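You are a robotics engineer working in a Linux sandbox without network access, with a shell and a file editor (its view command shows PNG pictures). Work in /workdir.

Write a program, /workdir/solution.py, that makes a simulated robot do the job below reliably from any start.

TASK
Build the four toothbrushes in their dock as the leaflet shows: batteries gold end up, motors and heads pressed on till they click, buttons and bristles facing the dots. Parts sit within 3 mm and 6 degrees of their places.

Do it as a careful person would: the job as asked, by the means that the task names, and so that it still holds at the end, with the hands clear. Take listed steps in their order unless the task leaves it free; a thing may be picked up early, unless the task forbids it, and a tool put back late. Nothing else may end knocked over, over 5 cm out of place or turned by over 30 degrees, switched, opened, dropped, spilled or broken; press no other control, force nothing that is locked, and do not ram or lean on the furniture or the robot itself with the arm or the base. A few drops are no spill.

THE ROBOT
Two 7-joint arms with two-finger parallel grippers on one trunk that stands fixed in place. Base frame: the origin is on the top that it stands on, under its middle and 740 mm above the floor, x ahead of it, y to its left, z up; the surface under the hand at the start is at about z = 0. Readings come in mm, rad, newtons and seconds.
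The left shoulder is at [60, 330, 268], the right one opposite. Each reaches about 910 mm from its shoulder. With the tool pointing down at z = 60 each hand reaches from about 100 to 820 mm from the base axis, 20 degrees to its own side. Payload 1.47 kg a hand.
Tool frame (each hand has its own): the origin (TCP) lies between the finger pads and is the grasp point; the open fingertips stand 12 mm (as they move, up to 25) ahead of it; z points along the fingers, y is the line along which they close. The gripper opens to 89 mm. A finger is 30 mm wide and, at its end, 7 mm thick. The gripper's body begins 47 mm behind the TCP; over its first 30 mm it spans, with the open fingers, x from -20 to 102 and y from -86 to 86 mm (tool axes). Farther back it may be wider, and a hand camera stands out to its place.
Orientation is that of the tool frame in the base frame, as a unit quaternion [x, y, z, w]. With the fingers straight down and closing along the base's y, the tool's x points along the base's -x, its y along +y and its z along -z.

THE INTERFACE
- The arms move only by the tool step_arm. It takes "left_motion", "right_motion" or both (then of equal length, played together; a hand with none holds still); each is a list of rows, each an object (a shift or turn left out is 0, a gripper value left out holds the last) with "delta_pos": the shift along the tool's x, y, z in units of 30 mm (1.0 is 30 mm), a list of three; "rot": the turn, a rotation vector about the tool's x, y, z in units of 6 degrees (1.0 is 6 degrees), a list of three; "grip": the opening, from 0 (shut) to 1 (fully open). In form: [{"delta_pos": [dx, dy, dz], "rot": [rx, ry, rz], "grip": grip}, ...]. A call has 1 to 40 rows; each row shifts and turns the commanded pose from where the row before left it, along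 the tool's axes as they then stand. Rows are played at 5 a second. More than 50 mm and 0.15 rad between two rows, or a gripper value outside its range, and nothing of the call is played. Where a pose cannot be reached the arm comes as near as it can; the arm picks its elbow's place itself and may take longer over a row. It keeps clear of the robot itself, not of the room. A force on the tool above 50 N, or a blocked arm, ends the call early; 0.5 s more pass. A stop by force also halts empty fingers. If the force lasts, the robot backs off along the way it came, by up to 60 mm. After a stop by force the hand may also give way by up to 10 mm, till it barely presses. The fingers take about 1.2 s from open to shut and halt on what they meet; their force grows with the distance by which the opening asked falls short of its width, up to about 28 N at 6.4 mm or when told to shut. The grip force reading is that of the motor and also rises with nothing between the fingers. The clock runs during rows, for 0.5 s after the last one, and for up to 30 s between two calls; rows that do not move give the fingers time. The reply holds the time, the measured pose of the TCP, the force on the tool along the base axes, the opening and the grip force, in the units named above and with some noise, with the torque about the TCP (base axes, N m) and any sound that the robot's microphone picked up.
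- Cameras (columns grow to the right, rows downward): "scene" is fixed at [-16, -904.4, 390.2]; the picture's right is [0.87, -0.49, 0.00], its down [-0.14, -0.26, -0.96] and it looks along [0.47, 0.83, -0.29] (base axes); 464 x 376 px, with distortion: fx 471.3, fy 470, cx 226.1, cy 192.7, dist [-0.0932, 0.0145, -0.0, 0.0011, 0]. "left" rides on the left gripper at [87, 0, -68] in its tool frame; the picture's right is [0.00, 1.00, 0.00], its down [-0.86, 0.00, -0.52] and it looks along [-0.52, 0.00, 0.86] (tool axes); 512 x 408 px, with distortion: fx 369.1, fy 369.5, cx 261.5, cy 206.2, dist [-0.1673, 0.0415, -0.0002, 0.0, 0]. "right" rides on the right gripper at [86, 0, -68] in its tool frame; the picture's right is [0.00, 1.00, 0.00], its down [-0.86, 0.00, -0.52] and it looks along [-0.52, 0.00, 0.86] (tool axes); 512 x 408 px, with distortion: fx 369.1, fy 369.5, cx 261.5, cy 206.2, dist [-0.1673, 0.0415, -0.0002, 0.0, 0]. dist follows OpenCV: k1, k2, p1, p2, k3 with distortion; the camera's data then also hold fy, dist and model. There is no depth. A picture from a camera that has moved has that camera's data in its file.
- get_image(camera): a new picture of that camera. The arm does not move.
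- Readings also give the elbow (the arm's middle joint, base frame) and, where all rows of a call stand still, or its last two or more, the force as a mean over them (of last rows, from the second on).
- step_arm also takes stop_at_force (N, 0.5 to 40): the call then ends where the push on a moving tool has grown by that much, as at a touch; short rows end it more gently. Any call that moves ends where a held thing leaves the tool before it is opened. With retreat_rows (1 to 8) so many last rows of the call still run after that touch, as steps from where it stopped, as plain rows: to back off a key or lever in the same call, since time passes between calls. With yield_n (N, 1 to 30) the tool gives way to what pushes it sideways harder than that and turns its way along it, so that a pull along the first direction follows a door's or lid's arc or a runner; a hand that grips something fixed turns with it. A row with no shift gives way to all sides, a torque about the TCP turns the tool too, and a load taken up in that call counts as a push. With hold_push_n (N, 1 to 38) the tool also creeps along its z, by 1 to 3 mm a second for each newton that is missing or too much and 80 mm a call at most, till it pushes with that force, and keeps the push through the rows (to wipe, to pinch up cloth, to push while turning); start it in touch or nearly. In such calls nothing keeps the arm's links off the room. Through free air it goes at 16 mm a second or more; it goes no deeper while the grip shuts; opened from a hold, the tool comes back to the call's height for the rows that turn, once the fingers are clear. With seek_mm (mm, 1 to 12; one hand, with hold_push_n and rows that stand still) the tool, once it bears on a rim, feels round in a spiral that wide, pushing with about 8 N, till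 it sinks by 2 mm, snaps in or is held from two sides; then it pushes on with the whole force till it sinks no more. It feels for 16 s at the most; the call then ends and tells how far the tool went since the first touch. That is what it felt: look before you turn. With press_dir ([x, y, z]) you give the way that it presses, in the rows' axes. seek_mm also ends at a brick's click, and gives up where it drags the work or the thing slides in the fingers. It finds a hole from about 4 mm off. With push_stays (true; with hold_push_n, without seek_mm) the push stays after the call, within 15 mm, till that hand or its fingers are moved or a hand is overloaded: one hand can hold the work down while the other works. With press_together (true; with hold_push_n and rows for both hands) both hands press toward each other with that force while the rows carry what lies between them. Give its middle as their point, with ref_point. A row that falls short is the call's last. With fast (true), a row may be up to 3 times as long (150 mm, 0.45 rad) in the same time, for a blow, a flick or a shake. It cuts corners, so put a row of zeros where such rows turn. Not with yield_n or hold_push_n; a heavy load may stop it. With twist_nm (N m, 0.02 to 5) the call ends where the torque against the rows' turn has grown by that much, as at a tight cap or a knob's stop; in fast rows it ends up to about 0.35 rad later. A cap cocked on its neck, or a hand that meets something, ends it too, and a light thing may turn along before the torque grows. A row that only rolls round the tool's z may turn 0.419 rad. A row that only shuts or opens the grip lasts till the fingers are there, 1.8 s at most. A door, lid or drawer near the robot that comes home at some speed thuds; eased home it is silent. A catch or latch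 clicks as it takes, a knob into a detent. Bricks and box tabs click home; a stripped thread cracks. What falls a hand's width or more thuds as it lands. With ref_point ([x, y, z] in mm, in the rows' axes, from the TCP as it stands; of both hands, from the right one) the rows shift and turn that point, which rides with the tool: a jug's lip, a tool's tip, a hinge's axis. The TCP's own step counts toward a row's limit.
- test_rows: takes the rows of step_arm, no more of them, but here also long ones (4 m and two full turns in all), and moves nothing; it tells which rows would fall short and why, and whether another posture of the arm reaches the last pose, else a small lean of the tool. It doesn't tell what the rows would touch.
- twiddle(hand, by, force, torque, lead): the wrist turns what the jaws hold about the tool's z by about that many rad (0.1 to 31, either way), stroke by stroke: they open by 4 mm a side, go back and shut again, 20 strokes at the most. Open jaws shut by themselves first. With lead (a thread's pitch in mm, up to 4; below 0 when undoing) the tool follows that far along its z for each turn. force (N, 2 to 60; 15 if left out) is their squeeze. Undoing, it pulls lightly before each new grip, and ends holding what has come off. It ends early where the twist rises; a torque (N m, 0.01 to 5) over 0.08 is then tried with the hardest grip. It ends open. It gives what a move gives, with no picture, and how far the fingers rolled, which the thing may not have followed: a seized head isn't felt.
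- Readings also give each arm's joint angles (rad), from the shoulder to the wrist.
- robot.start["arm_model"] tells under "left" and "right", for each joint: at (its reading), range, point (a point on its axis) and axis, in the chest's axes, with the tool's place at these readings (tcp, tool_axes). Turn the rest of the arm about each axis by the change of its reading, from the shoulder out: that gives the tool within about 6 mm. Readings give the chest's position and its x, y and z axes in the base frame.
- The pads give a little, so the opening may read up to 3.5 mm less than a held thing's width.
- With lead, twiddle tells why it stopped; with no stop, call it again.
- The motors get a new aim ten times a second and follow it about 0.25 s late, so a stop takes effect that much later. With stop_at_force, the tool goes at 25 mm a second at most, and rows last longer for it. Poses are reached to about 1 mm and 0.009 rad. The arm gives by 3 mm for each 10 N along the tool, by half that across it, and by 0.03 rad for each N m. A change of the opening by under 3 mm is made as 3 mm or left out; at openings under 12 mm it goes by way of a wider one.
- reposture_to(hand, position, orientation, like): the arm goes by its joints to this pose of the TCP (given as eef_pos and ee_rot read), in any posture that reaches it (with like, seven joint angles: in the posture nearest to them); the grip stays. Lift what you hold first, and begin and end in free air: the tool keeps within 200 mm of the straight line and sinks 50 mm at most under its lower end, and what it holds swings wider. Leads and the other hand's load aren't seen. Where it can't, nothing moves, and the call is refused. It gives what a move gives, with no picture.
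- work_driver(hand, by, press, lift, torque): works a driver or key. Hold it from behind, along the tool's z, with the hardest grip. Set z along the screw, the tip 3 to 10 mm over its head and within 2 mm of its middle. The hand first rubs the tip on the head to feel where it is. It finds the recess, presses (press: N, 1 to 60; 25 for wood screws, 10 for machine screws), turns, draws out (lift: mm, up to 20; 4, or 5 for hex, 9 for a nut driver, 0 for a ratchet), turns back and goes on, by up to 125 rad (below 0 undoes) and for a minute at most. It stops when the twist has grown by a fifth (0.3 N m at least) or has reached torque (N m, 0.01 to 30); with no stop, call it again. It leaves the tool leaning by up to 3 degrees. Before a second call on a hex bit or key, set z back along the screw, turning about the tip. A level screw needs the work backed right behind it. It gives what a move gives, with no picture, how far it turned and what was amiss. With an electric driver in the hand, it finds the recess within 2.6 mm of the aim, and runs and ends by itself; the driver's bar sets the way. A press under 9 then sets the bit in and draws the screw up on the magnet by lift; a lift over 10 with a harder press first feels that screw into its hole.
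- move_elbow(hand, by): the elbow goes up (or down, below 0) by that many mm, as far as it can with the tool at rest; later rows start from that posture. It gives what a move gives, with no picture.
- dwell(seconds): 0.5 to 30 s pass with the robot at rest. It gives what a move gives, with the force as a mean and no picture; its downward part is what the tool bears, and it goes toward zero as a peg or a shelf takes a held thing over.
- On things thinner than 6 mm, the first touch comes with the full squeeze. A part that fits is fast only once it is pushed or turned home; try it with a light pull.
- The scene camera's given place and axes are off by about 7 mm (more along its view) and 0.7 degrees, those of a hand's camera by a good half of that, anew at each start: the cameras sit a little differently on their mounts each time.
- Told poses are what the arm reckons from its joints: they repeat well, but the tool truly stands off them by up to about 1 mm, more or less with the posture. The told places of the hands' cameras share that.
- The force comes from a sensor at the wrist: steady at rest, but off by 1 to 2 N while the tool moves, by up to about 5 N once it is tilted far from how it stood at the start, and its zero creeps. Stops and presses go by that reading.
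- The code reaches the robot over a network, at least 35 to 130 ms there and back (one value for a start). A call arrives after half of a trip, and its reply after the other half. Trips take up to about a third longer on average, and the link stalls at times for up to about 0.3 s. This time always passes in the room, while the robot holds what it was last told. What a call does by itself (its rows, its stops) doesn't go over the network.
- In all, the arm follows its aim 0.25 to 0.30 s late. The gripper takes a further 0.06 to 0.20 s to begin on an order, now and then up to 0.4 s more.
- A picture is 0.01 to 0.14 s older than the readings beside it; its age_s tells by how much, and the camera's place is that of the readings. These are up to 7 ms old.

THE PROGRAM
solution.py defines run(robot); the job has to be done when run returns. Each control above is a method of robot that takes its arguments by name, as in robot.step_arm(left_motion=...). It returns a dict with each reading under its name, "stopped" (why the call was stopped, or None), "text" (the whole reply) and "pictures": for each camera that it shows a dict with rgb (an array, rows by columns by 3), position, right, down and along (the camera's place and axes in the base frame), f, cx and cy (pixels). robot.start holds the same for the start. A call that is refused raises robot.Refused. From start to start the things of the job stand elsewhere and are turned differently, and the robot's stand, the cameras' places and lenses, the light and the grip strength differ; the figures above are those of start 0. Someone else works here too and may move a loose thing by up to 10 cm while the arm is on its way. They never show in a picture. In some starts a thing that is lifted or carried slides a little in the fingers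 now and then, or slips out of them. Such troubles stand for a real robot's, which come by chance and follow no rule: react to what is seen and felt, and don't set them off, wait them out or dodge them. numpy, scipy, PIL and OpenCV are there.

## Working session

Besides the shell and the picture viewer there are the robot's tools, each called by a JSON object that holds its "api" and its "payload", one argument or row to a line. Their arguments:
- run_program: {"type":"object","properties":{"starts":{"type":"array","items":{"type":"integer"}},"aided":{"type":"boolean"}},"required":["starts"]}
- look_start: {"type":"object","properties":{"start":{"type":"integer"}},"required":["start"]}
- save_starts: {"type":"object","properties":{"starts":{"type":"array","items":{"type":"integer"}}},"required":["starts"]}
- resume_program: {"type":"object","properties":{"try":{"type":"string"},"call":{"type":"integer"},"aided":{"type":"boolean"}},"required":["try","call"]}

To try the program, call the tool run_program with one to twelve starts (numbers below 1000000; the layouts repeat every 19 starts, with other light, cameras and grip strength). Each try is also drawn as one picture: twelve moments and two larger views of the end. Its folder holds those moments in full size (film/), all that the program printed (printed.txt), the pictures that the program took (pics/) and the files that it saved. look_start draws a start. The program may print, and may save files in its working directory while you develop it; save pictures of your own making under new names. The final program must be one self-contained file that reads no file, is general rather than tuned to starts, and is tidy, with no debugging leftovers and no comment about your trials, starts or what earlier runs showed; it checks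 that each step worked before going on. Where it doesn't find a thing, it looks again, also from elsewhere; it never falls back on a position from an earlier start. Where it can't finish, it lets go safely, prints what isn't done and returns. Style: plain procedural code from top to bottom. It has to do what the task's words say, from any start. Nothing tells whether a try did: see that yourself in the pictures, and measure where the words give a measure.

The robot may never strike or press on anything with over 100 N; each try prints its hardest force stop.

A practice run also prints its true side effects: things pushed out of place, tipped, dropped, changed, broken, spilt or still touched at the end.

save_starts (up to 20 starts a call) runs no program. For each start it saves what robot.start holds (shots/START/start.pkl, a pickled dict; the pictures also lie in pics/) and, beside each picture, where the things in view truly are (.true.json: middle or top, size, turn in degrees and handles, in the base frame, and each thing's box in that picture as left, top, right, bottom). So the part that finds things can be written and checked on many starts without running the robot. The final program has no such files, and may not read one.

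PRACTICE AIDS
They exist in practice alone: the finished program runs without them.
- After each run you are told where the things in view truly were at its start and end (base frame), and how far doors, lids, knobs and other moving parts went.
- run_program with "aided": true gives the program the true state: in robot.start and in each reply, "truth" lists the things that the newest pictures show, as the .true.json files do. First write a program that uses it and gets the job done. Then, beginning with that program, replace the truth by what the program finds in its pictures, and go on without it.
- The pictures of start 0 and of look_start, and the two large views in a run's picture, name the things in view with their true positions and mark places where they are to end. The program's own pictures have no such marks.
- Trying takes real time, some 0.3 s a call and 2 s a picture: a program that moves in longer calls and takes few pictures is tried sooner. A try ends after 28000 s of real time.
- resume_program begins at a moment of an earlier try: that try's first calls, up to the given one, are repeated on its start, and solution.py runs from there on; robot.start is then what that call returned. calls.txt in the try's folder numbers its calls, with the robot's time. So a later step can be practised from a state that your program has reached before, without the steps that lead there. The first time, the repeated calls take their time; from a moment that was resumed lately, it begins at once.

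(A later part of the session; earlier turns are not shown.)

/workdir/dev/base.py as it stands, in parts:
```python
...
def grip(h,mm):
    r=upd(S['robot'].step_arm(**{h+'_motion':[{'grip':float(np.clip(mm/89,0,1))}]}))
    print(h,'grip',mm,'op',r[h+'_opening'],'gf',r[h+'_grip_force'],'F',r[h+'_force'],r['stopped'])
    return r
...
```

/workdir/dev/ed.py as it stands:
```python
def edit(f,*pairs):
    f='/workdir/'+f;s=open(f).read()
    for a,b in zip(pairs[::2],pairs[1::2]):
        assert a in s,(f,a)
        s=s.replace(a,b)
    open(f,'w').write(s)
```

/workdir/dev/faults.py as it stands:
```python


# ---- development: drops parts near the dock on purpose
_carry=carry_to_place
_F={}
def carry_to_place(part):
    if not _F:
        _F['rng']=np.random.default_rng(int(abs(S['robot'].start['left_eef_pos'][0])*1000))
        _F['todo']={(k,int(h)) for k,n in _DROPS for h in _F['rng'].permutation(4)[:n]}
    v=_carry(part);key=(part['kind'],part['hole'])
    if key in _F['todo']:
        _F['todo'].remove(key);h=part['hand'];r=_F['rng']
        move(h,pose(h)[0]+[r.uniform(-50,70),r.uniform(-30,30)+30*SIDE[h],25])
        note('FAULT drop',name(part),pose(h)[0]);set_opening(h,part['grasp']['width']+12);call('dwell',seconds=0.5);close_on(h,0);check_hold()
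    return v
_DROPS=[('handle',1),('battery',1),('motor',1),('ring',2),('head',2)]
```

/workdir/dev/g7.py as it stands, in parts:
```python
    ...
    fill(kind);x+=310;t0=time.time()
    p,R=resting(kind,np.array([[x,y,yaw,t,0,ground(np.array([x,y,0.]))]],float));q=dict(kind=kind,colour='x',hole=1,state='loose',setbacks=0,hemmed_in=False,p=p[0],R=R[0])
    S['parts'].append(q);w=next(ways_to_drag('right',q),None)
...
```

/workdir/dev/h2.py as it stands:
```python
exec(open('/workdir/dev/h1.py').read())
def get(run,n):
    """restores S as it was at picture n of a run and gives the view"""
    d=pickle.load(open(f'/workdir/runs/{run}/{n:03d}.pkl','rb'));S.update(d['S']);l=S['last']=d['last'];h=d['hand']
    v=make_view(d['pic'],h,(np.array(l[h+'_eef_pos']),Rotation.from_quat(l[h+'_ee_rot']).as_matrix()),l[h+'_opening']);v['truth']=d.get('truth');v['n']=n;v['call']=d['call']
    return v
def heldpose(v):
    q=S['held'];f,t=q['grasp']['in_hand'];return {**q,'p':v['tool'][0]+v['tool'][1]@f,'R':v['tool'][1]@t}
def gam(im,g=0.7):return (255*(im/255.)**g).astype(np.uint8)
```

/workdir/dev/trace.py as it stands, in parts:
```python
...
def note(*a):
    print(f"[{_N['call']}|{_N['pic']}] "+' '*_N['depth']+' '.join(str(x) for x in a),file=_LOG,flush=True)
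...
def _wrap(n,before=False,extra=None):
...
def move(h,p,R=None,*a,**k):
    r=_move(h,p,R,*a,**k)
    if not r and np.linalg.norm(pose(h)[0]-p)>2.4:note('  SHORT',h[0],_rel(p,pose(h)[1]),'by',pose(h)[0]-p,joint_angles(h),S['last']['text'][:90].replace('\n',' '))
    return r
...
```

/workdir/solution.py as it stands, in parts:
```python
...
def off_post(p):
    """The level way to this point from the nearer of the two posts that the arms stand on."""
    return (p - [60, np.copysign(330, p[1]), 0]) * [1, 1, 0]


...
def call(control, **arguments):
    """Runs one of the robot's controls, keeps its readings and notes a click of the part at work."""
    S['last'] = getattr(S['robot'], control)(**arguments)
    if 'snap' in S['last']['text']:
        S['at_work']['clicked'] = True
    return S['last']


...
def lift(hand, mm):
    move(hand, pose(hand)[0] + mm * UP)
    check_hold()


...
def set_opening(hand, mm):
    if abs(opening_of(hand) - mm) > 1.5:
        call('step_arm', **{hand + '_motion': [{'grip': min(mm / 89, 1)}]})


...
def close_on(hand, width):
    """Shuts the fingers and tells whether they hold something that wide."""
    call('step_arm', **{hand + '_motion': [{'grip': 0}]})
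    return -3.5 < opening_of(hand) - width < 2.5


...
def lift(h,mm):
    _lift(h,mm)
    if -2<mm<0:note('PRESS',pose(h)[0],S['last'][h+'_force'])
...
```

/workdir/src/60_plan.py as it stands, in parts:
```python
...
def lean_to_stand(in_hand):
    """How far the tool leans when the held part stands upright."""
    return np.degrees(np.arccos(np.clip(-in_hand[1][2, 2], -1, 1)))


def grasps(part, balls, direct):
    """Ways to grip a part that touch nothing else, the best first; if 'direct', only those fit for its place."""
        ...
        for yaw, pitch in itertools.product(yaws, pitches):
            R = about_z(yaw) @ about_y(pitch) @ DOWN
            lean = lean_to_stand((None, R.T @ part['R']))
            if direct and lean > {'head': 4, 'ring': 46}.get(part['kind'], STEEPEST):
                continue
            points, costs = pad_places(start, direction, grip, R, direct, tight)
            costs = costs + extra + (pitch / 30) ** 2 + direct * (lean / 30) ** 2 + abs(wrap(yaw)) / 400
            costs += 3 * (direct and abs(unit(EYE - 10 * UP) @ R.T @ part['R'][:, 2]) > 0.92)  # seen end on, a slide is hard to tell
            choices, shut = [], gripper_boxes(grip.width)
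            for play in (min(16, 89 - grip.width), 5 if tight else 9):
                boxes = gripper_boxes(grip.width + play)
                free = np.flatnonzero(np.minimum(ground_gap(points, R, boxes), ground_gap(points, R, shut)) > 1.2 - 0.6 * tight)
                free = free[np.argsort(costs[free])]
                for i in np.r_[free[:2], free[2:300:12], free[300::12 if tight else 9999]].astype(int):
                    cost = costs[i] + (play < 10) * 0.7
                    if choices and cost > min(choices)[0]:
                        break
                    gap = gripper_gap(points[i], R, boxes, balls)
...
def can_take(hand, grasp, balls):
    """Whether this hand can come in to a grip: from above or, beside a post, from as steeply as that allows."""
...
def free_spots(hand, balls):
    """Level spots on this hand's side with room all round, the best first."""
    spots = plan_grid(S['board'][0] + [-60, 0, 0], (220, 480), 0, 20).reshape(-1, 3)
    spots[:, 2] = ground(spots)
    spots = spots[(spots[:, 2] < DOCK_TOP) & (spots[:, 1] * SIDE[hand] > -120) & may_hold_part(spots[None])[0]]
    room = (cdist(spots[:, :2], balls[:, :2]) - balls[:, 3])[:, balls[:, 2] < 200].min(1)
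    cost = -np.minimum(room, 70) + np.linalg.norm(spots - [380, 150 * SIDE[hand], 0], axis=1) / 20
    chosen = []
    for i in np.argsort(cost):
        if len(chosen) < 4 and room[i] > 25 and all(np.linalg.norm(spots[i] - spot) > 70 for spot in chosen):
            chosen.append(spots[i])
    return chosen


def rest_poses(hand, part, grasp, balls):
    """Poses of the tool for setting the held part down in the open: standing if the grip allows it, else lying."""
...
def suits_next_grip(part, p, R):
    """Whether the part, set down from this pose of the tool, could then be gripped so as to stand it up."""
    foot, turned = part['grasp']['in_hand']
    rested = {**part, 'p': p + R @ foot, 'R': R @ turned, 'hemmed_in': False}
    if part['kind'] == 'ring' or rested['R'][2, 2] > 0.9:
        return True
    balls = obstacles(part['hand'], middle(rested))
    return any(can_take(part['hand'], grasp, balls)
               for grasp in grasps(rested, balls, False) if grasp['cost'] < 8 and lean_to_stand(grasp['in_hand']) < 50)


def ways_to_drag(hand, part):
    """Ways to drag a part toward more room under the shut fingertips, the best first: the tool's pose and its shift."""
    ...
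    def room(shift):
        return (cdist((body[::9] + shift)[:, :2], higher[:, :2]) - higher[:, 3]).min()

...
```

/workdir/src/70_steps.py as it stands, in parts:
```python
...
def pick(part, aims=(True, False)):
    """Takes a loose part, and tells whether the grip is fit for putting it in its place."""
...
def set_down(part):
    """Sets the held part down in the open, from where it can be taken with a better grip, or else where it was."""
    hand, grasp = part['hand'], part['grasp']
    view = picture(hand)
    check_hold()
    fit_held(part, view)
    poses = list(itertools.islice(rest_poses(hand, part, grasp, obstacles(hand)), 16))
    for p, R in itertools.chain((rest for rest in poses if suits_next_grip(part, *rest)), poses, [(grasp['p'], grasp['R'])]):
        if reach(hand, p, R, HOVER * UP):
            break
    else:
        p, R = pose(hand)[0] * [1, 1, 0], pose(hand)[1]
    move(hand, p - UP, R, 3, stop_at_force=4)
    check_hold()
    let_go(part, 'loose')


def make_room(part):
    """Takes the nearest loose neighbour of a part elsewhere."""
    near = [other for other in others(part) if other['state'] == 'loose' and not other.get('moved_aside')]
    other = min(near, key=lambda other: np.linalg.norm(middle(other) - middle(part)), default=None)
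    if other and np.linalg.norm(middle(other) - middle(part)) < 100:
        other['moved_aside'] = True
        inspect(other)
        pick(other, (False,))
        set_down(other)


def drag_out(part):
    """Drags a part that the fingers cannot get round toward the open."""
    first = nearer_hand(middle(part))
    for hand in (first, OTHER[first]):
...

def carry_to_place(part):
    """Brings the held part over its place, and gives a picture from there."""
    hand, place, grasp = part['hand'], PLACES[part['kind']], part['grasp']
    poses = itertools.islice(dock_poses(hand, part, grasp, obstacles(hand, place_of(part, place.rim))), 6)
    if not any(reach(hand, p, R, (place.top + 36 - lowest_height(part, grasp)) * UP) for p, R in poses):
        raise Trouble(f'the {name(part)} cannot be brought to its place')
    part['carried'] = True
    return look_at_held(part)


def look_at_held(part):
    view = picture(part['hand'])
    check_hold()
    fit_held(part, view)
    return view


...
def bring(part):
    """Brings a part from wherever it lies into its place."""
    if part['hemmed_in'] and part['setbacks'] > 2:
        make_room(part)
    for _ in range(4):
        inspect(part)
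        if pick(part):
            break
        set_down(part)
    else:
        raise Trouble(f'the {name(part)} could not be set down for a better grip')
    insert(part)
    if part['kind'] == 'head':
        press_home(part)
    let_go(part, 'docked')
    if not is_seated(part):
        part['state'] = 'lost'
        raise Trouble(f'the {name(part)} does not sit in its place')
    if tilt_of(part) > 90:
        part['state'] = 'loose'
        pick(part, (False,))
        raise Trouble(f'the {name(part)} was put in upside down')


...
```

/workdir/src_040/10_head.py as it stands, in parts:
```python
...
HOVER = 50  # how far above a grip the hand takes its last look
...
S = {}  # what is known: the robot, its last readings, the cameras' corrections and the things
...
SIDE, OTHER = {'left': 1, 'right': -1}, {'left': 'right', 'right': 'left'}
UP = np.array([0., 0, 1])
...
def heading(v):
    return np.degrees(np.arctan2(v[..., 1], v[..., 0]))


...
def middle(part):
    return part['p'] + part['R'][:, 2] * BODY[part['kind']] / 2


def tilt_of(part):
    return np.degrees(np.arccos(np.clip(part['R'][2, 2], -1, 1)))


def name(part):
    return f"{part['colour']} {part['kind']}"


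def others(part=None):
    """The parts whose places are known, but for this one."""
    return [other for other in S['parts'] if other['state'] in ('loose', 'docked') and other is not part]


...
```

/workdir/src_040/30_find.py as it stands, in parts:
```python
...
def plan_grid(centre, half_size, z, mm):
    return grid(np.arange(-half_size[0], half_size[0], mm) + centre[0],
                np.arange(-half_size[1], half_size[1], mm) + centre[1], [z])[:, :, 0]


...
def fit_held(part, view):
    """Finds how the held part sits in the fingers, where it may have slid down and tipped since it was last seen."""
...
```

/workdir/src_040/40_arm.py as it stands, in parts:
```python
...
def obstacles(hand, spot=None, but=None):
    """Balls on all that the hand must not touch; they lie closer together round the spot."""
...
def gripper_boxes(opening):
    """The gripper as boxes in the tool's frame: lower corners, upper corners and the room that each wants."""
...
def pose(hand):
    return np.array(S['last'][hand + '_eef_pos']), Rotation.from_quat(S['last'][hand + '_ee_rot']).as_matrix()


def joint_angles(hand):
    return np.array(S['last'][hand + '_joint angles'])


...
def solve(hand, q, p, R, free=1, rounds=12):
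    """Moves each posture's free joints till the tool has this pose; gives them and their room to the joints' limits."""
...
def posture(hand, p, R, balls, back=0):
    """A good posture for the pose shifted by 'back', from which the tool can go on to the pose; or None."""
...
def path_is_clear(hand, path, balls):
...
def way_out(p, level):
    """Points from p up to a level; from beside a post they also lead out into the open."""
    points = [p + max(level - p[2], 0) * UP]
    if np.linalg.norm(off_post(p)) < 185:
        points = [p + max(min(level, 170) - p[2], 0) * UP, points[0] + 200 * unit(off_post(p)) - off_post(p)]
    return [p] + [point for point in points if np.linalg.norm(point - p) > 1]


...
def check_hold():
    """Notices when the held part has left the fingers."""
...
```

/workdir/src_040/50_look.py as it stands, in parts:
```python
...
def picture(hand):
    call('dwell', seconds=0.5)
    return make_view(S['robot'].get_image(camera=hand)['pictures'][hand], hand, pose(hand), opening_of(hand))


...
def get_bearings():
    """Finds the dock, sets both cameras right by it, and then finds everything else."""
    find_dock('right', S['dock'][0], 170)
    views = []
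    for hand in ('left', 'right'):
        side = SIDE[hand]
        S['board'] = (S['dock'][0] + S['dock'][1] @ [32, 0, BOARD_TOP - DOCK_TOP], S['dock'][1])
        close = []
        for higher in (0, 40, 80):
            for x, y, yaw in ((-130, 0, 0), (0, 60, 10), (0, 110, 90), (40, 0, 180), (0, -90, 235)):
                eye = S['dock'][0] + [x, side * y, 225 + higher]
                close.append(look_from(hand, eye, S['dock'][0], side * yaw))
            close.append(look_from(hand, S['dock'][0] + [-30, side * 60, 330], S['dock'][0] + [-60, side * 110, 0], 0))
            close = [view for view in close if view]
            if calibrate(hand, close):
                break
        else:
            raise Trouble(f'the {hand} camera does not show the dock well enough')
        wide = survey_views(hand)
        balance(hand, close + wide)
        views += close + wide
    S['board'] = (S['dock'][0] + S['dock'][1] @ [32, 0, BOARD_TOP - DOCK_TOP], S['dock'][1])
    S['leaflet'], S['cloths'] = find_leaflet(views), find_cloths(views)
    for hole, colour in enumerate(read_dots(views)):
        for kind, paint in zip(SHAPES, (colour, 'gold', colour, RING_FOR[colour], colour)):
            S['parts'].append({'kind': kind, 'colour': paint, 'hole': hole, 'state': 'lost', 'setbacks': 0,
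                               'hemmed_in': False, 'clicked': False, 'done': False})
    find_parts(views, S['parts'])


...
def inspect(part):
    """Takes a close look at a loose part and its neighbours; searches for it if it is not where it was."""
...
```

```bash
cd /workdir; grep -E "PRESS|DRAGGED|STATE|CHAIN|TROUBLE|CRASH|END| pick |let_go" runs/041_start0/log.txt | cut -c1-175
```

```text
[124|26] PRESS [ 223.3 -309.9   48.6] [-1.1, 0.2, 2.8]
[143|28] DRAGGED yellow ring [ 234.5 -310.9   16.4] [-13.   -7.9   5. ] tilt 92
[171|31] PRESS [ 311.6 -311.1   45.1] [-0.7, 0.4, 2.5]
[189|34] DRAGGED green ring [ 305.2 -305.9   16.4] [ 9.  -9.2 -0. ] tilt 0
[209|38] pick blue head -> True right in_hand [ 0.   0.  59.2] axis [  0.    0.  -57.3] cost 0.3 R(yaw -0.8 pitch 0.0) op 11.5
[218|38] let_go blue head loose -> None [442.8   9.2  21.7] tilt 30.1
[242|41] PRESS [494.1   8.   45.3] [-0.6, 1.0, 2.9]
[264|46] DRAGGED blue head [493.7   8.3  16. ] [-13.4  36.    1.8] tilt 91
[273|49] STATE blue head up of x -0.05 tilt 91
[291|50] pick blue head -> False left in_hand [57.3  4.  15. ] axis [-56.7   0.    8.1] cost 2.1 R(yaw 18.5 pitch -7.5) op 14.5
[301|51]  let_go blue head loose -> None [376.5 122.8  18.6] tilt 89.8
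[312|54] STATE blue head up of x -0.05 tilt 91
[330|55] pick blue head -> False left in_hand [-36.5  -4.   48.6] axis [ 50.1   0.  -27.9] cost 6.8 R(yaw -133.8 pitch -30.0) op 14.5
[341|56]  let_go blue head loose -> None [402.2 148.5  12.9] tilt 0.1
[353|59] STATE blue head up of x 0.00 tilt 0
[368|60] pick blue head -> True left in_hand [ 0.  0. 59.] axis [  0.    0.  -57.3] cost 0.3 R(yaw -0.6 pitch 0.0) op 11.5
[368|60] CHAIN ok 2
[376|60] let_go blue head loose -> None [402.2 149.1  21.9] tilt 30.0
[387|63] STATE blue head up of x -0.00 tilt 89
[405|64] pick blue head -> False left in_hand [-8.5  0.  20.8] axis [57.3 -0.  -0.9] cost 3.2 R(yaw 5.7 pitch 0.0) op 12.9
[415|65]  let_go blue head loose -> None [402.8 187.6  18.3] tilt 89.9
[426|68] STATE blue head up of x -0.05 tilt 90
[444|69] pick blue head -> False left in_hand [-35.9   4.   48.6] axis [ 49.8  -0.  -28.3] cost 6.1 R(yaw 90.1 pitch -30.0) op 14.5
[454|70]  let_go blue head loose -> None [402.4 148.4  14.7] tilt 0.0
[468|73] STATE blue head up of x 0.00 tilt 0
[479|74] pick blue head -> True left in_hand [ 0.   0.  58.7] axis [  0.    0.  -57.3] cost 0.3 R(yaw -1.0 pitch 0.0) op 11.5
[479|74] CHAIN ok 2
[489|75]  let_go blue head loose -> None [402.9 148.2  12.1] tilt 0.3
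[518|79] pick pink head -> True right in_hand [ 0.   0.  58.8] axis [  0.    0.  -57.3] cost 0.3 R(yaw -0.4 pitch 0.0) op 11.5
[527|79] let_go pink head loose -> None [442.2  10.1  21.9] tilt 30.3
[547|82] PRESS [442.4 -36.2  50. ] [-1.1, -0.3, 2.5]
[560|85] DRAGGED pink head [441.6 -36.3  20.1] [ 0.9 10.5  0.4] tilt 86
[569|88] STATE pink head up of x -1.00 tilt 86
[587|89] pick pink head -> False right in_hand [-40.4   0.   62.1] axis [ 42.9  -0.  -38. ] cost 4.3 R(yaw 89.4 pitch -37.5) op 12.0
[620|90]  let_go pink head loose -> None [442.8   8.7  14.5] tilt 0.2
[635|93] STATE pink head up of x 0.00 tilt 0
[650|94] pick pink head -> True left in_hand [ 0.   0.  58.5] axis [  0.    0.  -57.3] cost 0.3 R(yaw -0.0 pitch 0.0) op 11.5
[650|94] CHAIN ok 1
[658|94] let_go pink head loose -> None [442.8  68.5  22.3] tilt 30.2
[669|97] STATE pink head up of x -1.00 tilt 86
[687|98] pick pink head -> False left in_hand [-54.6  -0.    2.8] axis [54.4  0.  18.1] cost 1.4 R(yaw -88.0 pitch 22.5) op 12.4
[697|99]  let_go pink head loose -> None [480.4  69.2  22.6] tilt 90.0
[710|102] STATE pink head up of x -1.00 tilt 86
[724|103] pick pink head -> False left in_hand [-47.5  -0.   45.5] axis [ 51.3   0.  -25.5] cost 2.2 R(yaw -0.6 pitch -22.5) op 12.0
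[746|104]  let_go pink head loose -> None [442.3  69.2  13.3] tilt 0.1
[759|107] STATE pink head up of x 0.00 tilt 0
[770|108] pick pink head -> True left in_hand [ 0.   0.  58.7] axis [  0.    0.  -57.3] cost 0.3 R(yaw -0.8 pitch 0.0) op 11.5
[770|108] CHAIN ok 2
[780|109]  let_go pink head loose -> None [442.8  69.1  12.1] tilt 0.4
[809|113] pick orange head -> True right in_hand [ 0.  0. 59.] axis [  0.    0.  -57.3] cost 0.3 R(yaw -0.3 pitch 0.0) op 11.5
[819|113] let_go orange head loose -> None [442.3 -10.6  21.6] tilt 34.6
[837|116] STATE orange head up of x -1.00 tilt 86
[857|117] pick orange head -> False left in_hand [44.8  0.  55.6] axis [-47.4  -0.  -32.3] cost 3.4 R(yaw 44.6 pitch 30.0) op 12.0
[867|118]  let_go orange head loose -> None [447.9  -7.1  18. ] tilt 85.7
[881|121] STATE orange head up of x -1.00 tilt 85
[896|122] pick orange head -> False left in_hand [45.3 -0.  53.6] axis [-47.2  -0.  -32.5] cost 3.0 R(yaw 43.8 pitch 30.0) op 12.0
[906|123]  let_go orange head loose -> None [447.5  -8.4  18.8] tilt 85.5
[920|126] STATE orange head up of x -1.00 tilt 85
[939|127] pick orange head -> False left in_hand [42.9  0.  53.4] axis [-47.1  -0.  -32.6] cost 2.9 R(yaw 43.3 pitch 30.0) op 12.0
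[949|128]  let_go orange head loose -> None [448.1  -9.7  18.8] tilt 85.7
[963|131] STATE orange head up of x -1.00 tilt 86
[982|132] pick orange head -> False left in_hand [41.  -0.  52.2] axis [-47.3  -0.  -32.3] cost 2.7 R(yaw 42.8 pitch 30.0) op 12.0
[992|133]  let_go orange head loose -> None [448.4 -10.9  18.4] tilt 85.9
[992|133] CHAIN loop
[1028|137] pick orange head -> False left in_hand [41.2 -0.  51.7] axis [-47.    0.  -32.7] cost 2.7 R(yaw 42.5 pitch 30.0) op 12.0
[1036|137] let_go orange head loose -> None [441.9 209.1  22.8] tilt 90.2
[1049|140] STATE orange head up of x -1.00 tilt 86
[1064|141] pick orange head -> False left in_hand [-51.5   0.   46.4] axis [ 51.2   0.  -25.8] cost 2.3 R(yaw -135.1 pitch -22.5) op 12.0
[1074|142]  let_go orange head loose -> None [442.6 209.3  13.2] tilt 0.3
[1086|145] STATE orange head up of x 0.00 tilt 0
[1101|146] pick orange head -> True left in_hand [ 0.   0.  58.7] axis [  0.    0.  -57.3] cost 0.5 R(yaw 45.4 pitch 0.0) op 11.5
[1101|146] CHAIN ok 1
[1111|147]  let_go orange head loose -> None [442.3 209.4  12.2] tilt 0.3
[1141|151] pick teal head -> True right in_hand [ 0.  0. 60.] axis [  0.    0.  -57.3] cost 0.3 R(yaw -0.1 pitch 0.0) op 11.5
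[1149|151] let_go teal head loose -> None [441.7 -10.1  22.5] tilt 24.7
[1160|154] STATE teal head up of x -1.00 tilt 85
[1178|155] pick teal head -> False right in_hand [-39.1  -0.   47.2] axis [ 50.9   0.  -26.3] cost 6.6 R(yaw -0.7 pitch -22.5) op 12.0
[1189|156]  let_go teal head loose -> None [ 121.7 -151.4    1.7] tilt 0.3
[1205|159] STATE teal head up of x 0.00 tilt 0
[1228|160] pick teal head -> False right in_hand [-16.1  -0.   60.1] axis [ 14.8   0.  -55.3] cost 0.7 R(yaw 0.7 pitch 15.0) op 11.5
[1238|161]  let_go teal head loose -> None [ 122.4 -150.8    0.4] tilt 0.2
[1250|164] STATE teal head up of x 0.00 tilt 0
[1276|165] pick teal head -> False right in_hand [-16.    0.   59.6] axis [ 14.8   0.  -55.3] cost 0.7 R(yaw -0.6 pitch 15.0) op 11.5
[1286|166]  let_go teal head loose -> None [ 122.4 -150.5    0.2] tilt 0.4
[1297|169] STATE teal head up of x 0.00 tilt 0
[1319|170] pick teal head -> False right in_hand [-15.9   0.   59.3] axis [ 14.8   0.  -55.3] cost 0.7 R(yaw 0.9 pitch 15.0) op 11.5
[1329|171]  let_go teal head loose -> None [ 121.3 -151.     0.2] tilt 0.1
[1329|171] CHAIN loop
[1367|175] pick teal head -> False right in_hand [-16.   -0.   59.6] axis [ 14.8   0.  -55.3] cost 0.7 R(yaw 0.5 pitch 15.0) op 11.5
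[1375|175] let_go teal head loose -> None [ 122.  -150.6    9.2] tilt 10.1
[1386|178] STATE teal head up of x -1.00 tilt 85
[1406|179] pick teal head -> False right in_hand [-40.8   0.   52.3] axis [ 46.8  -0.  -33.1] cost 2.6 R(yaw 3.6 pitch -30.0) op 12.0
[1419|180]  let_go teal head loose -> None [ 122.8 -150.8    0.6] tilt 0.2
[1431|183] STATE teal head up of x 0.00 tilt 0
[1453|184] pick teal head -> False right in_hand [-16.2  -0.   60.4] axis [ 14.8   0.  -55.3] cost 0.7 R(yaw 0.7 pitch 15.0) op 11.5
[1463|185]  let_go teal head loose -> None [ 122.2 -150.7    0.1] tilt 0.2
[1475|188] STATE teal head up of x 0.00 tilt 0
[1501|189] pick teal head -> False right in_hand [-16.1   0.   60. ] axis [ 14.8   0.  -55.3] cost 0.7 R(yaw -0.6 pitch 15.0) op 11.5
[1511|190]  let_go teal head loose -> None [ 122.4 -149.7    0.2] tilt 0.1
[1522|193] STATE teal head up of x 0.00 tilt 0
[1548|194] pick teal head -> False right in_hand [-15.9  -0.   59.3] axis [ 14.8   0.  -55.3] cost 0.7 R(yaw 0.6 pitch 15.0) op 11.5
[1558|195]  let_go teal head loose -> None [ 121.9 -150.3    0. ] tilt 0.2
[1558|195] CHAIN loop
[1595|199] pick teal head -> False right in_hand [-16.    0.   59.5] axis [ 14.8   0.  -55.3] cost 0.7 R(yaw 0.8 pitch 15.0) op 11.5
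[1605|200]  let_go teal head loose -> None [ 121.8 -149.    -0.4] tilt 0.2
[1605|200] END real 1324 cpu 209 sim 2527
```

```bash
cd /workdir; export OMP_NUM_THREADS=1 OPENBLAS_NUM_THREADS=1; awk -F'[][|]' '$2>=855 && $2<=868' runs/041_start0/log.txt | cut -c1-250; cat > dev/g9.py <<'E'
exec(open('/workdir/dev/h2.py').read())
v=get(sys.argv[1],int(sys.argv[2]));q=S['held'];hand=q['hand'];g=q['grasp']
print(hand,pose(hand)[0],joint_angles(hand),free_spots(hand,obstacles(hand)))
balls=obstacles(hand);start_p,start_R=pose(hand);back=HOVER*UP
for p,R in itertools.islice(rest_poses(hand,q,g,balls),16):
    qq=posture(hand,p,R,balls,back);out=[]
    for level in range(100,451,35):
        going, coming = way_out(start_p, level), way_out(p + back, level)[::-1]
        (first,), r0 = solve(hand, joint_angles(hand)[None], going[-1], start_R)
        (last,), room = solve(hand, qq[None], coming[0], R)
        out.append('r' if room[0]<=0.03 else 'Y' if path_is_clear(hand, np.linspace(first, last, int(np.abs(last - first).max() * 8) + 8), balls) else 'p')
    print(p,'yaw %.0f'%heading(R[:,1]),R[:,2],suits_next_grip(q,p,R),''.join(out),qq)
E
python3 dev/g9.py 041_start0 118
```

```text
[856|117]  close_on left 11.50 -> True 12.0
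[857|117] pick orange head -> False left in_hand [44.8  0.  55.6] axis [-47.4  -0.  -32.3] cost 3.4 R(yaw 44.6 pitch 30.0) op 12.0
[857|117] > set_down orange head
[859|118]  fit_held orange head view -> None d [-0.  -0.6 -0. ] foot [44.8  0.  55.6] T? vs 86
[865|118]    stop [495.2, 39.7, 43.8] [0.2, 0.5, 0.5]  []
[867|118]  let_go orange head loose -> None [447.9  -7.1  18. ] tilt 85.7
[867|118] > inspect orange head
left [495.   40.2  92.2] [ 0.36  0.49  0.05  1.82  0.52  1.1  -2.25] [array([442.34, 209.17,  12.  ]), array([442.34, 289.17,  12.  ]), array([122.34, 149.17,   0.  ]), array([442.34, -10.83,  12.  ])]
[101.61 149.17  68.32] yaw 90 [ 0.83 -0.   -0.56] True ppppppppppp [ 2.24 -0.37  0.02  2.94 -0.7   1.38 -0.44]
```

```bash
cd /workdir; export OMP_NUM_THREADS=1 OPENBLAS_NUM_THREADS=1; python3 - <<'E'
exec(open('dev/ed.py').read())
edit('src/60_plan.py',
"""    spots = plan_grid(S['board'][0] + [-60, 0, 0], (220, 480), 0, 20).reshape(-1, 3)
""","""    spots = plan_grid(np.array([360, S['board'][0][1]]), (180, 480), 0, 20).reshape(-1, 3)
""",
"if len(chosen) < 4 and","if len(chosen) < 6 and",
"""            choices, shut = [], gripper_boxes(grip.width)
""","""            costs += 3 * sum(axis @ R.T @ part['R'][:, 2] > 0.998 for axis in part['regrips'] if not direct)  # it has been tried
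            choices, shut = [], gripper_boxes(grip.width)
""",
'''    """Whether the part, set down from this pose of the tool, could then be gripped so as to stand it up."""
    foot, turned = part['grasp']['in_hand']
    rested = {**part, 'p': p + R @ foot, 'R': R @ turned, 'hemmed_in': False}
    if part['kind'] == 'ring' or rested['R'][2, 2] > 0.9:
        return True
    balls = obstacles(part['hand'], middle(rested))
    return any(can_take(part['hand'], grasp, balls)
               for grasp in grasps(rested, balls, False) if grasp['cost'] < 8 and lean_to_stand(grasp['in_hand']) < 50)
''','''    """Whether the part, set down from this pose of the tool, could then be gripped for its place or so as to stand it up."""
    foot, turned = part['grasp']['in_hand']
    rested = {**part, 'p': p + R @ foot, 'R': R @ turned, 'hemmed_in': False}
    balls = obstacles(part['hand'], middle(rested))
    return part['kind'] == 'ring' or any(can_take(part['hand'], grasp, balls) for grasp in grasps(rested, balls, tilt_of(rested) < 5)
                                         if grasp['cost'] < 8 and lean_to_stand(grasp['in_hand']) < 58)
''')
edit('src/50_look.py',"'hemmed_in': False, 'clicked'","'regrips': [], 'hemmed_in': False, 'clicked'")
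edit('src/70_steps.py',
"""    hand, grasp = part['hand'], part['grasp']
    view = picture(hand)
    check_hold()
    fit_held(part, view)
    poses =""","""    hand, grasp = part['hand'], part['grasp']
    part['regrips'].append(grasp['in_hand'][1][:, 2])
    look_at_held(part)
    poses =""",
'''def make_room(part):
    """Takes the nearest loose neighbour of a part elsewhere."""
    near = [other for other in others(part) if other['state'] == 'loose' and not other.get('moved_aside')]
    other = min(near, key=lambda other: np.linalg.norm(middle(other) - middle(part)), default=None)
    if other and np.linalg.norm(middle(other) - middle(part)) < 100:
        other['moved_aside'] = True
        inspect(other)
        pick(other, (False,))
        set_down(other)


''','',
'''def carry_to_place(part):''','''def make_room(part):
    """Takes the nearest loose neighbour of a part elsewhere or, if there is none, drags the part itself."""
    near = [other for other in others(part) if other['state'] == 'loose' and not other.get('moved_aside')]
    other = min(near, key=lambda other: np.linalg.norm(middle(other) - middle(part)), default=None)
    if other and np.linalg.norm(middle(other) - middle(part)) < 80:
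        other['moved_aside'] = True
        inspect(other)
        pick(other, (False,))
        set_down(other)
    else:
        drag_out(part)


def carry_to_place(part):''',
"if part['hemmed_in'] and part['setbacks'] > 2:","if part['hemmed_in'] and part['setbacks'] > 2 and part['state'] == 'loose':")
edit('dev/h2.py',"l=S['last']=d['last'];h=d['hand']","l=S['last']=d['last'];h=d['hand']\n    for q in S['parts']:q.setdefault('regrips',[]);q.setdefault('hemmed_in',False)")
E
grep -n "setbacks=0" dev/g3.py dev/g5.py dev/g6.py dev/g7.py | cut -c1-60; sed -i 's/setbacks=0/setbacks=0,regrips=[]/' dev/g3.py dev/g5.py dev/g6.py dev/g7.py
cat > dev/g10.py <<'E'
exec(open('/workdir/dev/h2.py').read())
for a in sys.argv[1:]:
    run,n=a.split(':');v=get(run,int(n)+1) ;v=get(run,int(n));q=S['at_work'];t0=time.time()
    print(a,name(q),middle(q)-S['dock'][0],tilt_of(q))
    for hand in SIDE:
        for p,R,shift in itertools.islice(ways_to_drag(hand,q),3):print('  ',hand,p-S['dock'][0],'yaw %.0f'%heading(R[:,1]),R[:,2],shift,'%.0fs'%(time.time()-t0))
E
python3 dev/g10.py 040_start125:231 040_start125:267 040_start125:314
```

```text
dev/g3.py:20:    p,R=resting(kind,np.array([[x,y,yaw,tilt,0,
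dev/g5.py:9:                q=dict(kind=k,colour='x',hole=ho
dev/g5.py:39:            p,R=resting(kind,np.array([[x,y,yaw
dev/g6.py:6:    p,R=resting(kind,np.array([[x,y,yaw,t,0,grou
dev/g7.py:6:    p,R=resting(kind,np.array([[x,y,yaw,t,0,grou
040_start125:231 green ring [ 15.52 -13.47   4.45] 0.0
   right [ 28.92 -12.28  36.03] yaw -120 [-0.66  0.38 -0.64] [12.73 12.73  0.  ] 9s
   right [ 30.66 -14.88  36.03] yaw -120 [-0.66  0.38 -0.64] [16.63  6.89  0.  ] 10s
   right [ 29.84 -19.79  36.03] yaw -135 [-0.54  0.54 -0.64] [18.  0.  0.] 10s
040_start125:267 green ring [ 17.06 -13.06   4.5 ] 0.0
   right [26.68 -8.47 37.23] yaw -105 [-0.62  0.17 -0.77] [12.73 12.73  0.  ] 7s
   right [ 32.2  -14.47  36.09] yaw -120 [-0.66  0.38 -0.64] [16.63  6.89  0.  ] 7s
   right [29.07 -5.67 36.09] yaw -90 [-0.77  0.   -0.64] [ 6.89 16.63  0.  ] 8s
040_start125:314 orange head [  8.4  -68.79  38.03] 0.0
   right [ 17.54 -63.51 101.03] yaw 120 [ 0.15  0.09 -0.98] [16.63  6.89  0.  ] 10s
   right [ 17.54 -63.51 101.03] yaw 120 [ 0.15  0.09 -0.98] [18.  0.  0.] 11s
```

```bash
cd /workdir; sed -i "s/lean_to_stand(grasp\['in_hand'\]) < 58/lean_to_stand(grasp['in_hand']) < 50/" src/60_plan.py
cat >> dev/faults.py <<'E'
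_pick=pick
_G={}
def pick(part,*a):
    if not _G:
        _G['rng']=np.random.default_rng(int(abs(S['robot'].start['right_eef_pos'][0])*1000))
        _G['todo']={(k,int(h)) for k,n in _DROPS2 for h in _G['rng'].permutation(4)[:n]}
    d=_pick(part,*a);key=(part['kind'],part['hole'])
    if key in _G['todo']:
        _G['todo'].remove(key);h=part['hand'];r=_G['rng']
        up=r.uniform(0,70);lift(h,up)
        if up>40 and np.linalg.norm(off_post(pose(h)[0]))>200:move(h,pose(h)[0]+[r.uniform(-30,10),-r.uniform(0,60)*SIDE[h],0],stop_at_force=4)
        note('FAULT early drop',name(part),pose(h)[0]);set_opening(h,part['grasp']['width']+12);call('dwell',seconds=0.5);close_on(h,0);check_hold()
    return d
_DROPS2=[('handle',1),('battery',1),('motor',1),('ring',1),('head',2)]
_DROPS=[('battery',1),('motor',1),('ring',1),('head',2)]
_wrap('drag_out',True)
E
cat src/*.py dev/trace.py dev/faults.py > solution.py; python3 -m py_compile solution.py && echo built; rm -rf src_040; cp -r src src_042; df -h /workdir | tail -1
```

```text
built
/dev/vda        252G   13G   69G  16% /
```

{"api": "run_program", "payload": {
  "starts": [127,128,130,133],
  "aided": true
}}

```text
start 127: the program ran to its end; ended at 4999 s after 3591 calls; force stops 0; side effects: none; picture: runs/042_start127/film.png
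truly, at the start (base frame, mm): blue brush handle middle [413.0, 262.0, 51.0], turned -162.0 degrees; toothbrush battery middle [230.0, -235.0, 37.0], turned -175.0 degrees; yellow name ring middle [213.0, -443.0, 17.0], turned -10.0 degrees; pink brush handle middle [428.0, -140.0, 51.0], turned -12.0 degrees; toothbrush battery middle [317.0, 122.0, 37.0], turned -90.0 degrees; green name ring middle [318.0, -501.0, 17.0], turned 27.0 degrees; orange brush handle middle [492.0, 191.0, 51.0], turned -10.0 degrees; toothbrush battery middle [271.0, 63.0, 37.0], turned -107.0 degrees; purple name ring middle [196.0, -316.0, 5.0], turned -12.0 degrees; teal brush handle middle [365.0, 212.0, 51.0], turned 54.0 degrees; toothbrush battery middle [317.0, 246.0, 37.0], turned -90.0 degrees; red name ring middle [252.0, -342.0, 17.0], turned -2.0 degrees; blue brush motor middle [500.0, -261.0, 25.0], turned -154.0 degrees; blue brush head middle [360.0, -444.0, 50.0], turned -90.0 degrees; pink brush motor middle [425.0, -396.0, 25.0], turned -153.0 degrees; pink brush head middle [360.0, -320.0, 50.0], turned -90.0 degrees
truly, at the end (base frame, mm): blue brush handle middle [330.0, -40.0, 59.0], turned -166.0 degrees; yellow name ring middle [330.0, -40.0, 149.0], turned -90.0 degrees; pink brush handle middle [331.0, -99.0, 59.0], turned -11.0 degrees; green name ring middle [331.0, -99.0, 149.0], turned 27.0 degrees; orange brush handle middle [331.0, -159.0, 59.0], turned 78.0 degrees; purple name ring middle [331.0, -159.0, 149.0], turned -154.0 degrees; teal brush handle middle [330.0, -219.0, 59.0], turned 52.0 degrees; red name ring middle [330.0, -219.0, 149.0], turned 142.0 degrees; blue brush motor middle [330.0, -40.0, 135.0], turned -90.0 degrees;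 blue brush head middle [328.0, -40.0, 192.0], turned -89.0 degrees; pink brush motor middle [331.0, -99.0, 135.0], turned -89.0 degrees; pink brush head middle [328.0, -99.0, 192.0], turned -90.0 degrees; orange brush motor middle [331.0, -159.0, 135.0], turned -89.0 degrees; orange brush head middle [329.0, -159.0, 192.0], turned -91.0 degrees; teal brush motor middle [330.0, -219.0, 135.0], turned -89.0 degrees; teal brush head middle [328.0, -219.0, 192.0], turned -90.0 degrees
Setback: the orange handle slipped out of the fingers
Setback: the gold battery slipped out of the fingers
Setback: the gold battery slipped out of the fingers
Setback: the pink motor slipped out of the fingers
Setback: the orange motor slipped out of the fingers
Setback: the orange motor was not found
Setback: the orange motor was not found
Setback: the gold battery is no longer in its place
Setback: the gold battery slipped out of the fingers
Setback: the gold battery would not go in
Setback: the red ring slipped out of the fingers
Setback: the red ring slipped out of the fingers
Setback: the blue head slipped out of the fingers
Setback: the blue head slipped out of the fingers
Setback: the pink head slipped out of the fingers
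Setback: the orange head slipped out of the fingers
Setback: the teal head slipped out of the fingers
All four toothbrushes are built.

start 128: the program ran to its end; ended at 3822 s after 2765 calls; force stops 0; side effects: none; picture: runs/042_start128/film.png
truly, at the start (base frame, mm): blue brush handle middle [447.0, 335.0, 51.0], turned 23.0 degrees; toothbrush battery middle [234.0, 149.0, 37.0], turned 178.0 degrees; yellow name ring middle [284.0, -361.0, 17.0], turned 83.0 degrees; pink brush handle middle [488.0, 117.0, 51.0], turned -13.0 degrees; toothbrush battery middle [317.0, 222.0, 37.0], turned -90.0 degrees; green name ring middle [324.0, -404.0, 17.0], turned 2.0 degrees; orange brush handle middle [498.0, 352.0, 51.0], turned 167.0 degrees; toothbrush battery middle [317.0, 284.0, 37.0], turned -90.0 degrees; purple name ring middle [200.0, -194.0, 10.0], turned -179.0 degrees; teal brush handle middle [386.0, 275.0, 51.0], turned -144.0 degrees; toothbrush battery middle [279.0, 143.0, 37.0], turned 39.0 degrees; red name ring middle [194.0, -123.0, 10.0], turned -106.0 degrees; blue brush motor middle [490.0, -303.0, 24.0], turned -139.0 degrees; blue brush head middle [360.0, -344.0, 50.0], turned -90.0 degrees; pink brush motor middle [418.0, -398.0, 24.0], turned 101.0 degrees; pink brush head middle [360.0, -220.0, 50.0], turned -90.0 degrees
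truly, at the end (base frame, mm): blue brush handle middle [330.0, 61.0, 59.0], turned 28.0 degrees; yellow name ring middle [330.0, 60.0, 149.0], turned 141.0 degrees; pink brush handle middle [330.0, 1.0, 59.0], turned 21.0 degrees; green name ring middle [329.0, 1.0, 149.0], turned 1.0 degrees; orange brush handle middle [330.0, -60.0, 59.0], turned 168.0 degrees; purple name ring middle [331.0, -59.0, 149.0], turned 0.0 degrees; teal brush handle middle [331.0, -119.0, 59.0], turned -145.0 degrees; red name ring middle [331.0, -118.0, 149.0], turned -165.0 degrees; blue brush motor middle [330.0, 61.0, 135.0], turned -90.0 degrees; blue brush head middle [328.0, 61.0, 192.0], turned -90.0 degrees; pink brush motor middle [330.0, 1.0, 135.0], turned -89.0 degrees; pink brush head middle [327.0, 1.0, 192.0], turned -91.0 degrees; orange brush motor middle [330.0, -60.0, 135.0], turned -90.0 degrees; orange brush head middle [328.0, -60.0, 192.0], turned -90.0 degrees; teal brush motor middle [331.0, -119.0, 135.0], turned -90.0 degrees; teal brush head middle [328.0, -119.0, 192.0], turned -89.0 degrees
Setback: the pink handle slipped out of the fingers
Setback: the gold battery slipped out of the fingers
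Setback: the gold battery slipped out of the fingers
Setback: the gold battery slipped out of the fingers
Setback: the pink motor slipped out of the fingers
Setback: the pink motor slipped out of the fingers
Setback: the orange motor slipped out of the fingers
Setback: the teal motor slipped out of the fingers
Setback: the purple ring slipped out of the fingers
Setback: the red ring slipped out of the fingers
Setback: the pink head slipped out of the fingers
Setback: the orange head slipped out of the fingers
Setback: the orange head slipped out of the fingers
Setback: the teal head slipped out of the fingers
All four toothbrushes are built.

start 130: the program ran to its end; ended at 3745 s after 2639 calls; force stops 0; side effects: none; picture: runs/042_start130/film.png
truly, at the start (base frame, mm): blue brush handle middle [326.0, 177.0, 51.0], turned 64.0 degrees; toothbrush battery middle [182.0, 203.0, 25.0], turned 157.0 degrees; yellow name ring middle [197.0, -308.0, 10.0], turned -76.0 degrees; pink brush handle middle [494.0, 103.0, 51.0], turned -154.0 degrees; toothbrush battery middle [225.0, 241.0, 37.0], turned -67.0 degrees; green name ring middle [264.0, -388.0, 17.0], turned -112.0 degrees; orange brush handle middle [509.0, 411.0, 51.0], turned -175.0 degrees; toothbrush battery middle [274.0, 219.0, 37.0], turned -150.0 degrees; purple name ring middle [85.0, -139.0, 5.0], turned 114.0 degrees; teal brush handle middle [381.0, 365.0, 51.0], turned 71.0 degrees; toothbrush battery middle [317.0, 396.0, 37.0], turned -90.0 degrees; red name ring middle [245.0, -196.0, 17.0], turned -126.0 degrees; blue brush motor middle [534.0, -236.0, 12.0], turned -4.0 degrees; blue brush head middle [360.0, -294.0, 50.0], turned -90.0 degrees; pink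 brush motor middle [453.0, -304.0, 25.0], turned -112.0 degrees; pink brush head middle [360.0, -170.0, 50.0], turned -90.0 degrees
truly, at the end (base frame, mm): blue brush handle middle [331.0, 111.0, 59.0], turned 65.0 degrees; yellow name ring middle [331.0, 111.0, 149.0], turned 41.0 degrees; pink brush handle middle [330.0, 51.0, 59.0], turned -150.0 degrees; green name ring middle [330.0, 50.0, 149.0], turned -106.0 degrees; orange brush handle middle [330.0, -9.0, 59.0], turned 180.0 degrees; purple name ring middle [330.0, -10.0, 149.0], turned -23.0 degrees; teal brush handle middle [330.0, -69.0, 59.0], turned 103.0 degrees; red name ring middle [330.0, -70.0, 149.0], turned -128.0 degrees; blue brush motor middle [331.0, 111.0, 135.0], turned -89.0 degrees; blue brush head middle [328.0, 111.0, 192.0], turned -91.0 degrees; pink brush motor middle [330.0, 51.0, 135.0], turned -89.0 degrees; pink brush head middle [328.0, 51.0, 192.0], turned -90.0 degrees; orange brush motor middle [330.0, -9.0, 135.0], turned -89.0 degrees; orange brush head middle [328.0, -10.0, 192.0], turned -91.0 degrees; teal brush motor middle [330.0, -69.0, 135.0], turned -90.0 degrees; teal brush head middle [328.0, -69.0, 192.0], turned -90.0 degrees
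Setback: the teal handle slipped out of the fingers
Setback: the gold battery is not where it was
Setback: the gold battery slipped out of the fingers
Setback: the gold battery slipped out of the fingers
Setback: the blue motor slipped out of the fingers
Setback: the pink motor slipped out of the fingers
Setback: there is no way to grip the yellow ring
Setback: the yellow ring slipped out of the fingers
Setback: the purple ring slipped out of the fingers
Setback: the pink head slipped out of the fingers
Setback: the orange head slipped out of the fingers
Setback: the orange head slipped out of the fingers
Setback: there is no way to grip the orange head
Setback: the teal head slipped out of the fingers
Setback: there is no way to grip the teal head
All four toothbrushes are built.

start 133: the program ran to its end; ended at 4545 s after 3281 calls; force stops 0; side effects: none; picture: runs/042_start133/film.png
truly, at the start (base frame, mm): blue brush handle middle [473.0, 361.0, 51.0], turned 11.0 degrees; toothbrush battery middle [276.0, 158.0, 37.0], turned -45.0 degrees; yellow name ring middle [234.0, -310.0, 17.0], turned 173.0 degrees; pink brush handle middle [509.0, -49.0, 51.0], turned 148.0 degrees; toothbrush battery middle [313.0, 249.0, 37.0], turned -119.0 degrees; green name ring middle [305.0, -305.0, 17.0], turned 94.0 degrees; orange brush handle middle [368.0, 240.0, 51.0], turned 146.0 degrees; toothbrush battery middle [317.0, 284.0, 37.0], turned -90.0 degrees; purple name ring middle [211.0, -157.0, 17.0], turned 160.0 degrees; teal brush handle middle [353.0, 321.0, 51.0], turned -176.0 degrees; toothbrush battery middle [245.0, 164.0, 37.0], turned 81.0 degrees; red name ring middle [235.0, -234.0, 17.0], turned 25.0 degrees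; blue brush motor middle [483.0, -279.0, 25.0], turned 50.0 degrees; blue brush head middle [360.0, -344.0, 50.0], turned -90.0 degrees; pink brush motor middle [434.0, -418.0, 25.0], turned 159.0 degrees; pink brush head middle [360.0, -220.0, 50.0], turned -90.0 degrees
truly, at the end (base frame, mm): blue brush handle middle [330.0, 56.0, 59.0], turned 76.0 degrees; yellow name ring middle [331.0, 56.0, 149.0], turned 172.0 degrees; pink brush handle middle [331.0, -5.0, 59.0], turned 147.0 degrees; green name ring middle [330.0, -5.0, 149.0], turned 133.0 degrees; orange brush handle middle [331.0, -64.0, 59.0], turned 145.0 degrees; purple name ring middle [331.0, -65.0, 149.0], turned 93.0 degrees; teal brush handle middle [331.0, -124.0, 59.0], turned 123.0 degrees; red name ring middle [331.0, -125.0, 149.0], turned 26.0 degrees; blue brush motor middle [330.0, 56.0, 135.0], turned -89.0 degrees; blue brush head middle [328.0, 56.0, 192.0], turned -90.0 degrees; pink brush motor middle [331.0, -5.0, 135.0], turned -89.0 degrees; pink brush head middle [328.0, -5.0, 192.0], turned -90.0 degrees; orange brush motor middle [331.0, -64.0, 135.0], turned -89.0 degrees; orange brush head middle [329.0, -65.0, 192.0], turned -89.0 degrees; teal brush motor middle [331.0, -124.0, 135.0], turned -90.0 degrees; teal brush head middle [329.0, -125.0, 192.0], turned -89.0 degrees
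Setback: the blue handle slipped out of the fingers
Setback: the teal handle slipped out of the fingers
Setback: the gold battery slipped out of the fingers
Setback: the gold battery slipped out of the fingers
Setback: the gold battery slipped out of the fingers
Setback: the pink motor slipped out of the fingers
Setback: the orange motor is not where it was
Setback: the orange motor slipped out of the fingers
Setback: the green ring slipped out of the fingers
Setback: the green ring slipped out of the fingers
Setback: the green ring slipped out of the fingers
Setback: the orange head slipped out of the fingers
Setback: the orange head was not found
Setback: the fingers missed the orange head
Setback: the teal head slipped out of the fingers
Setback: the teal head slipped out of the fingers
Setback: the teal head slipped out of the fingers
Setback: the orange head slipped out of the fingers
All four toothbrushes are built.
```

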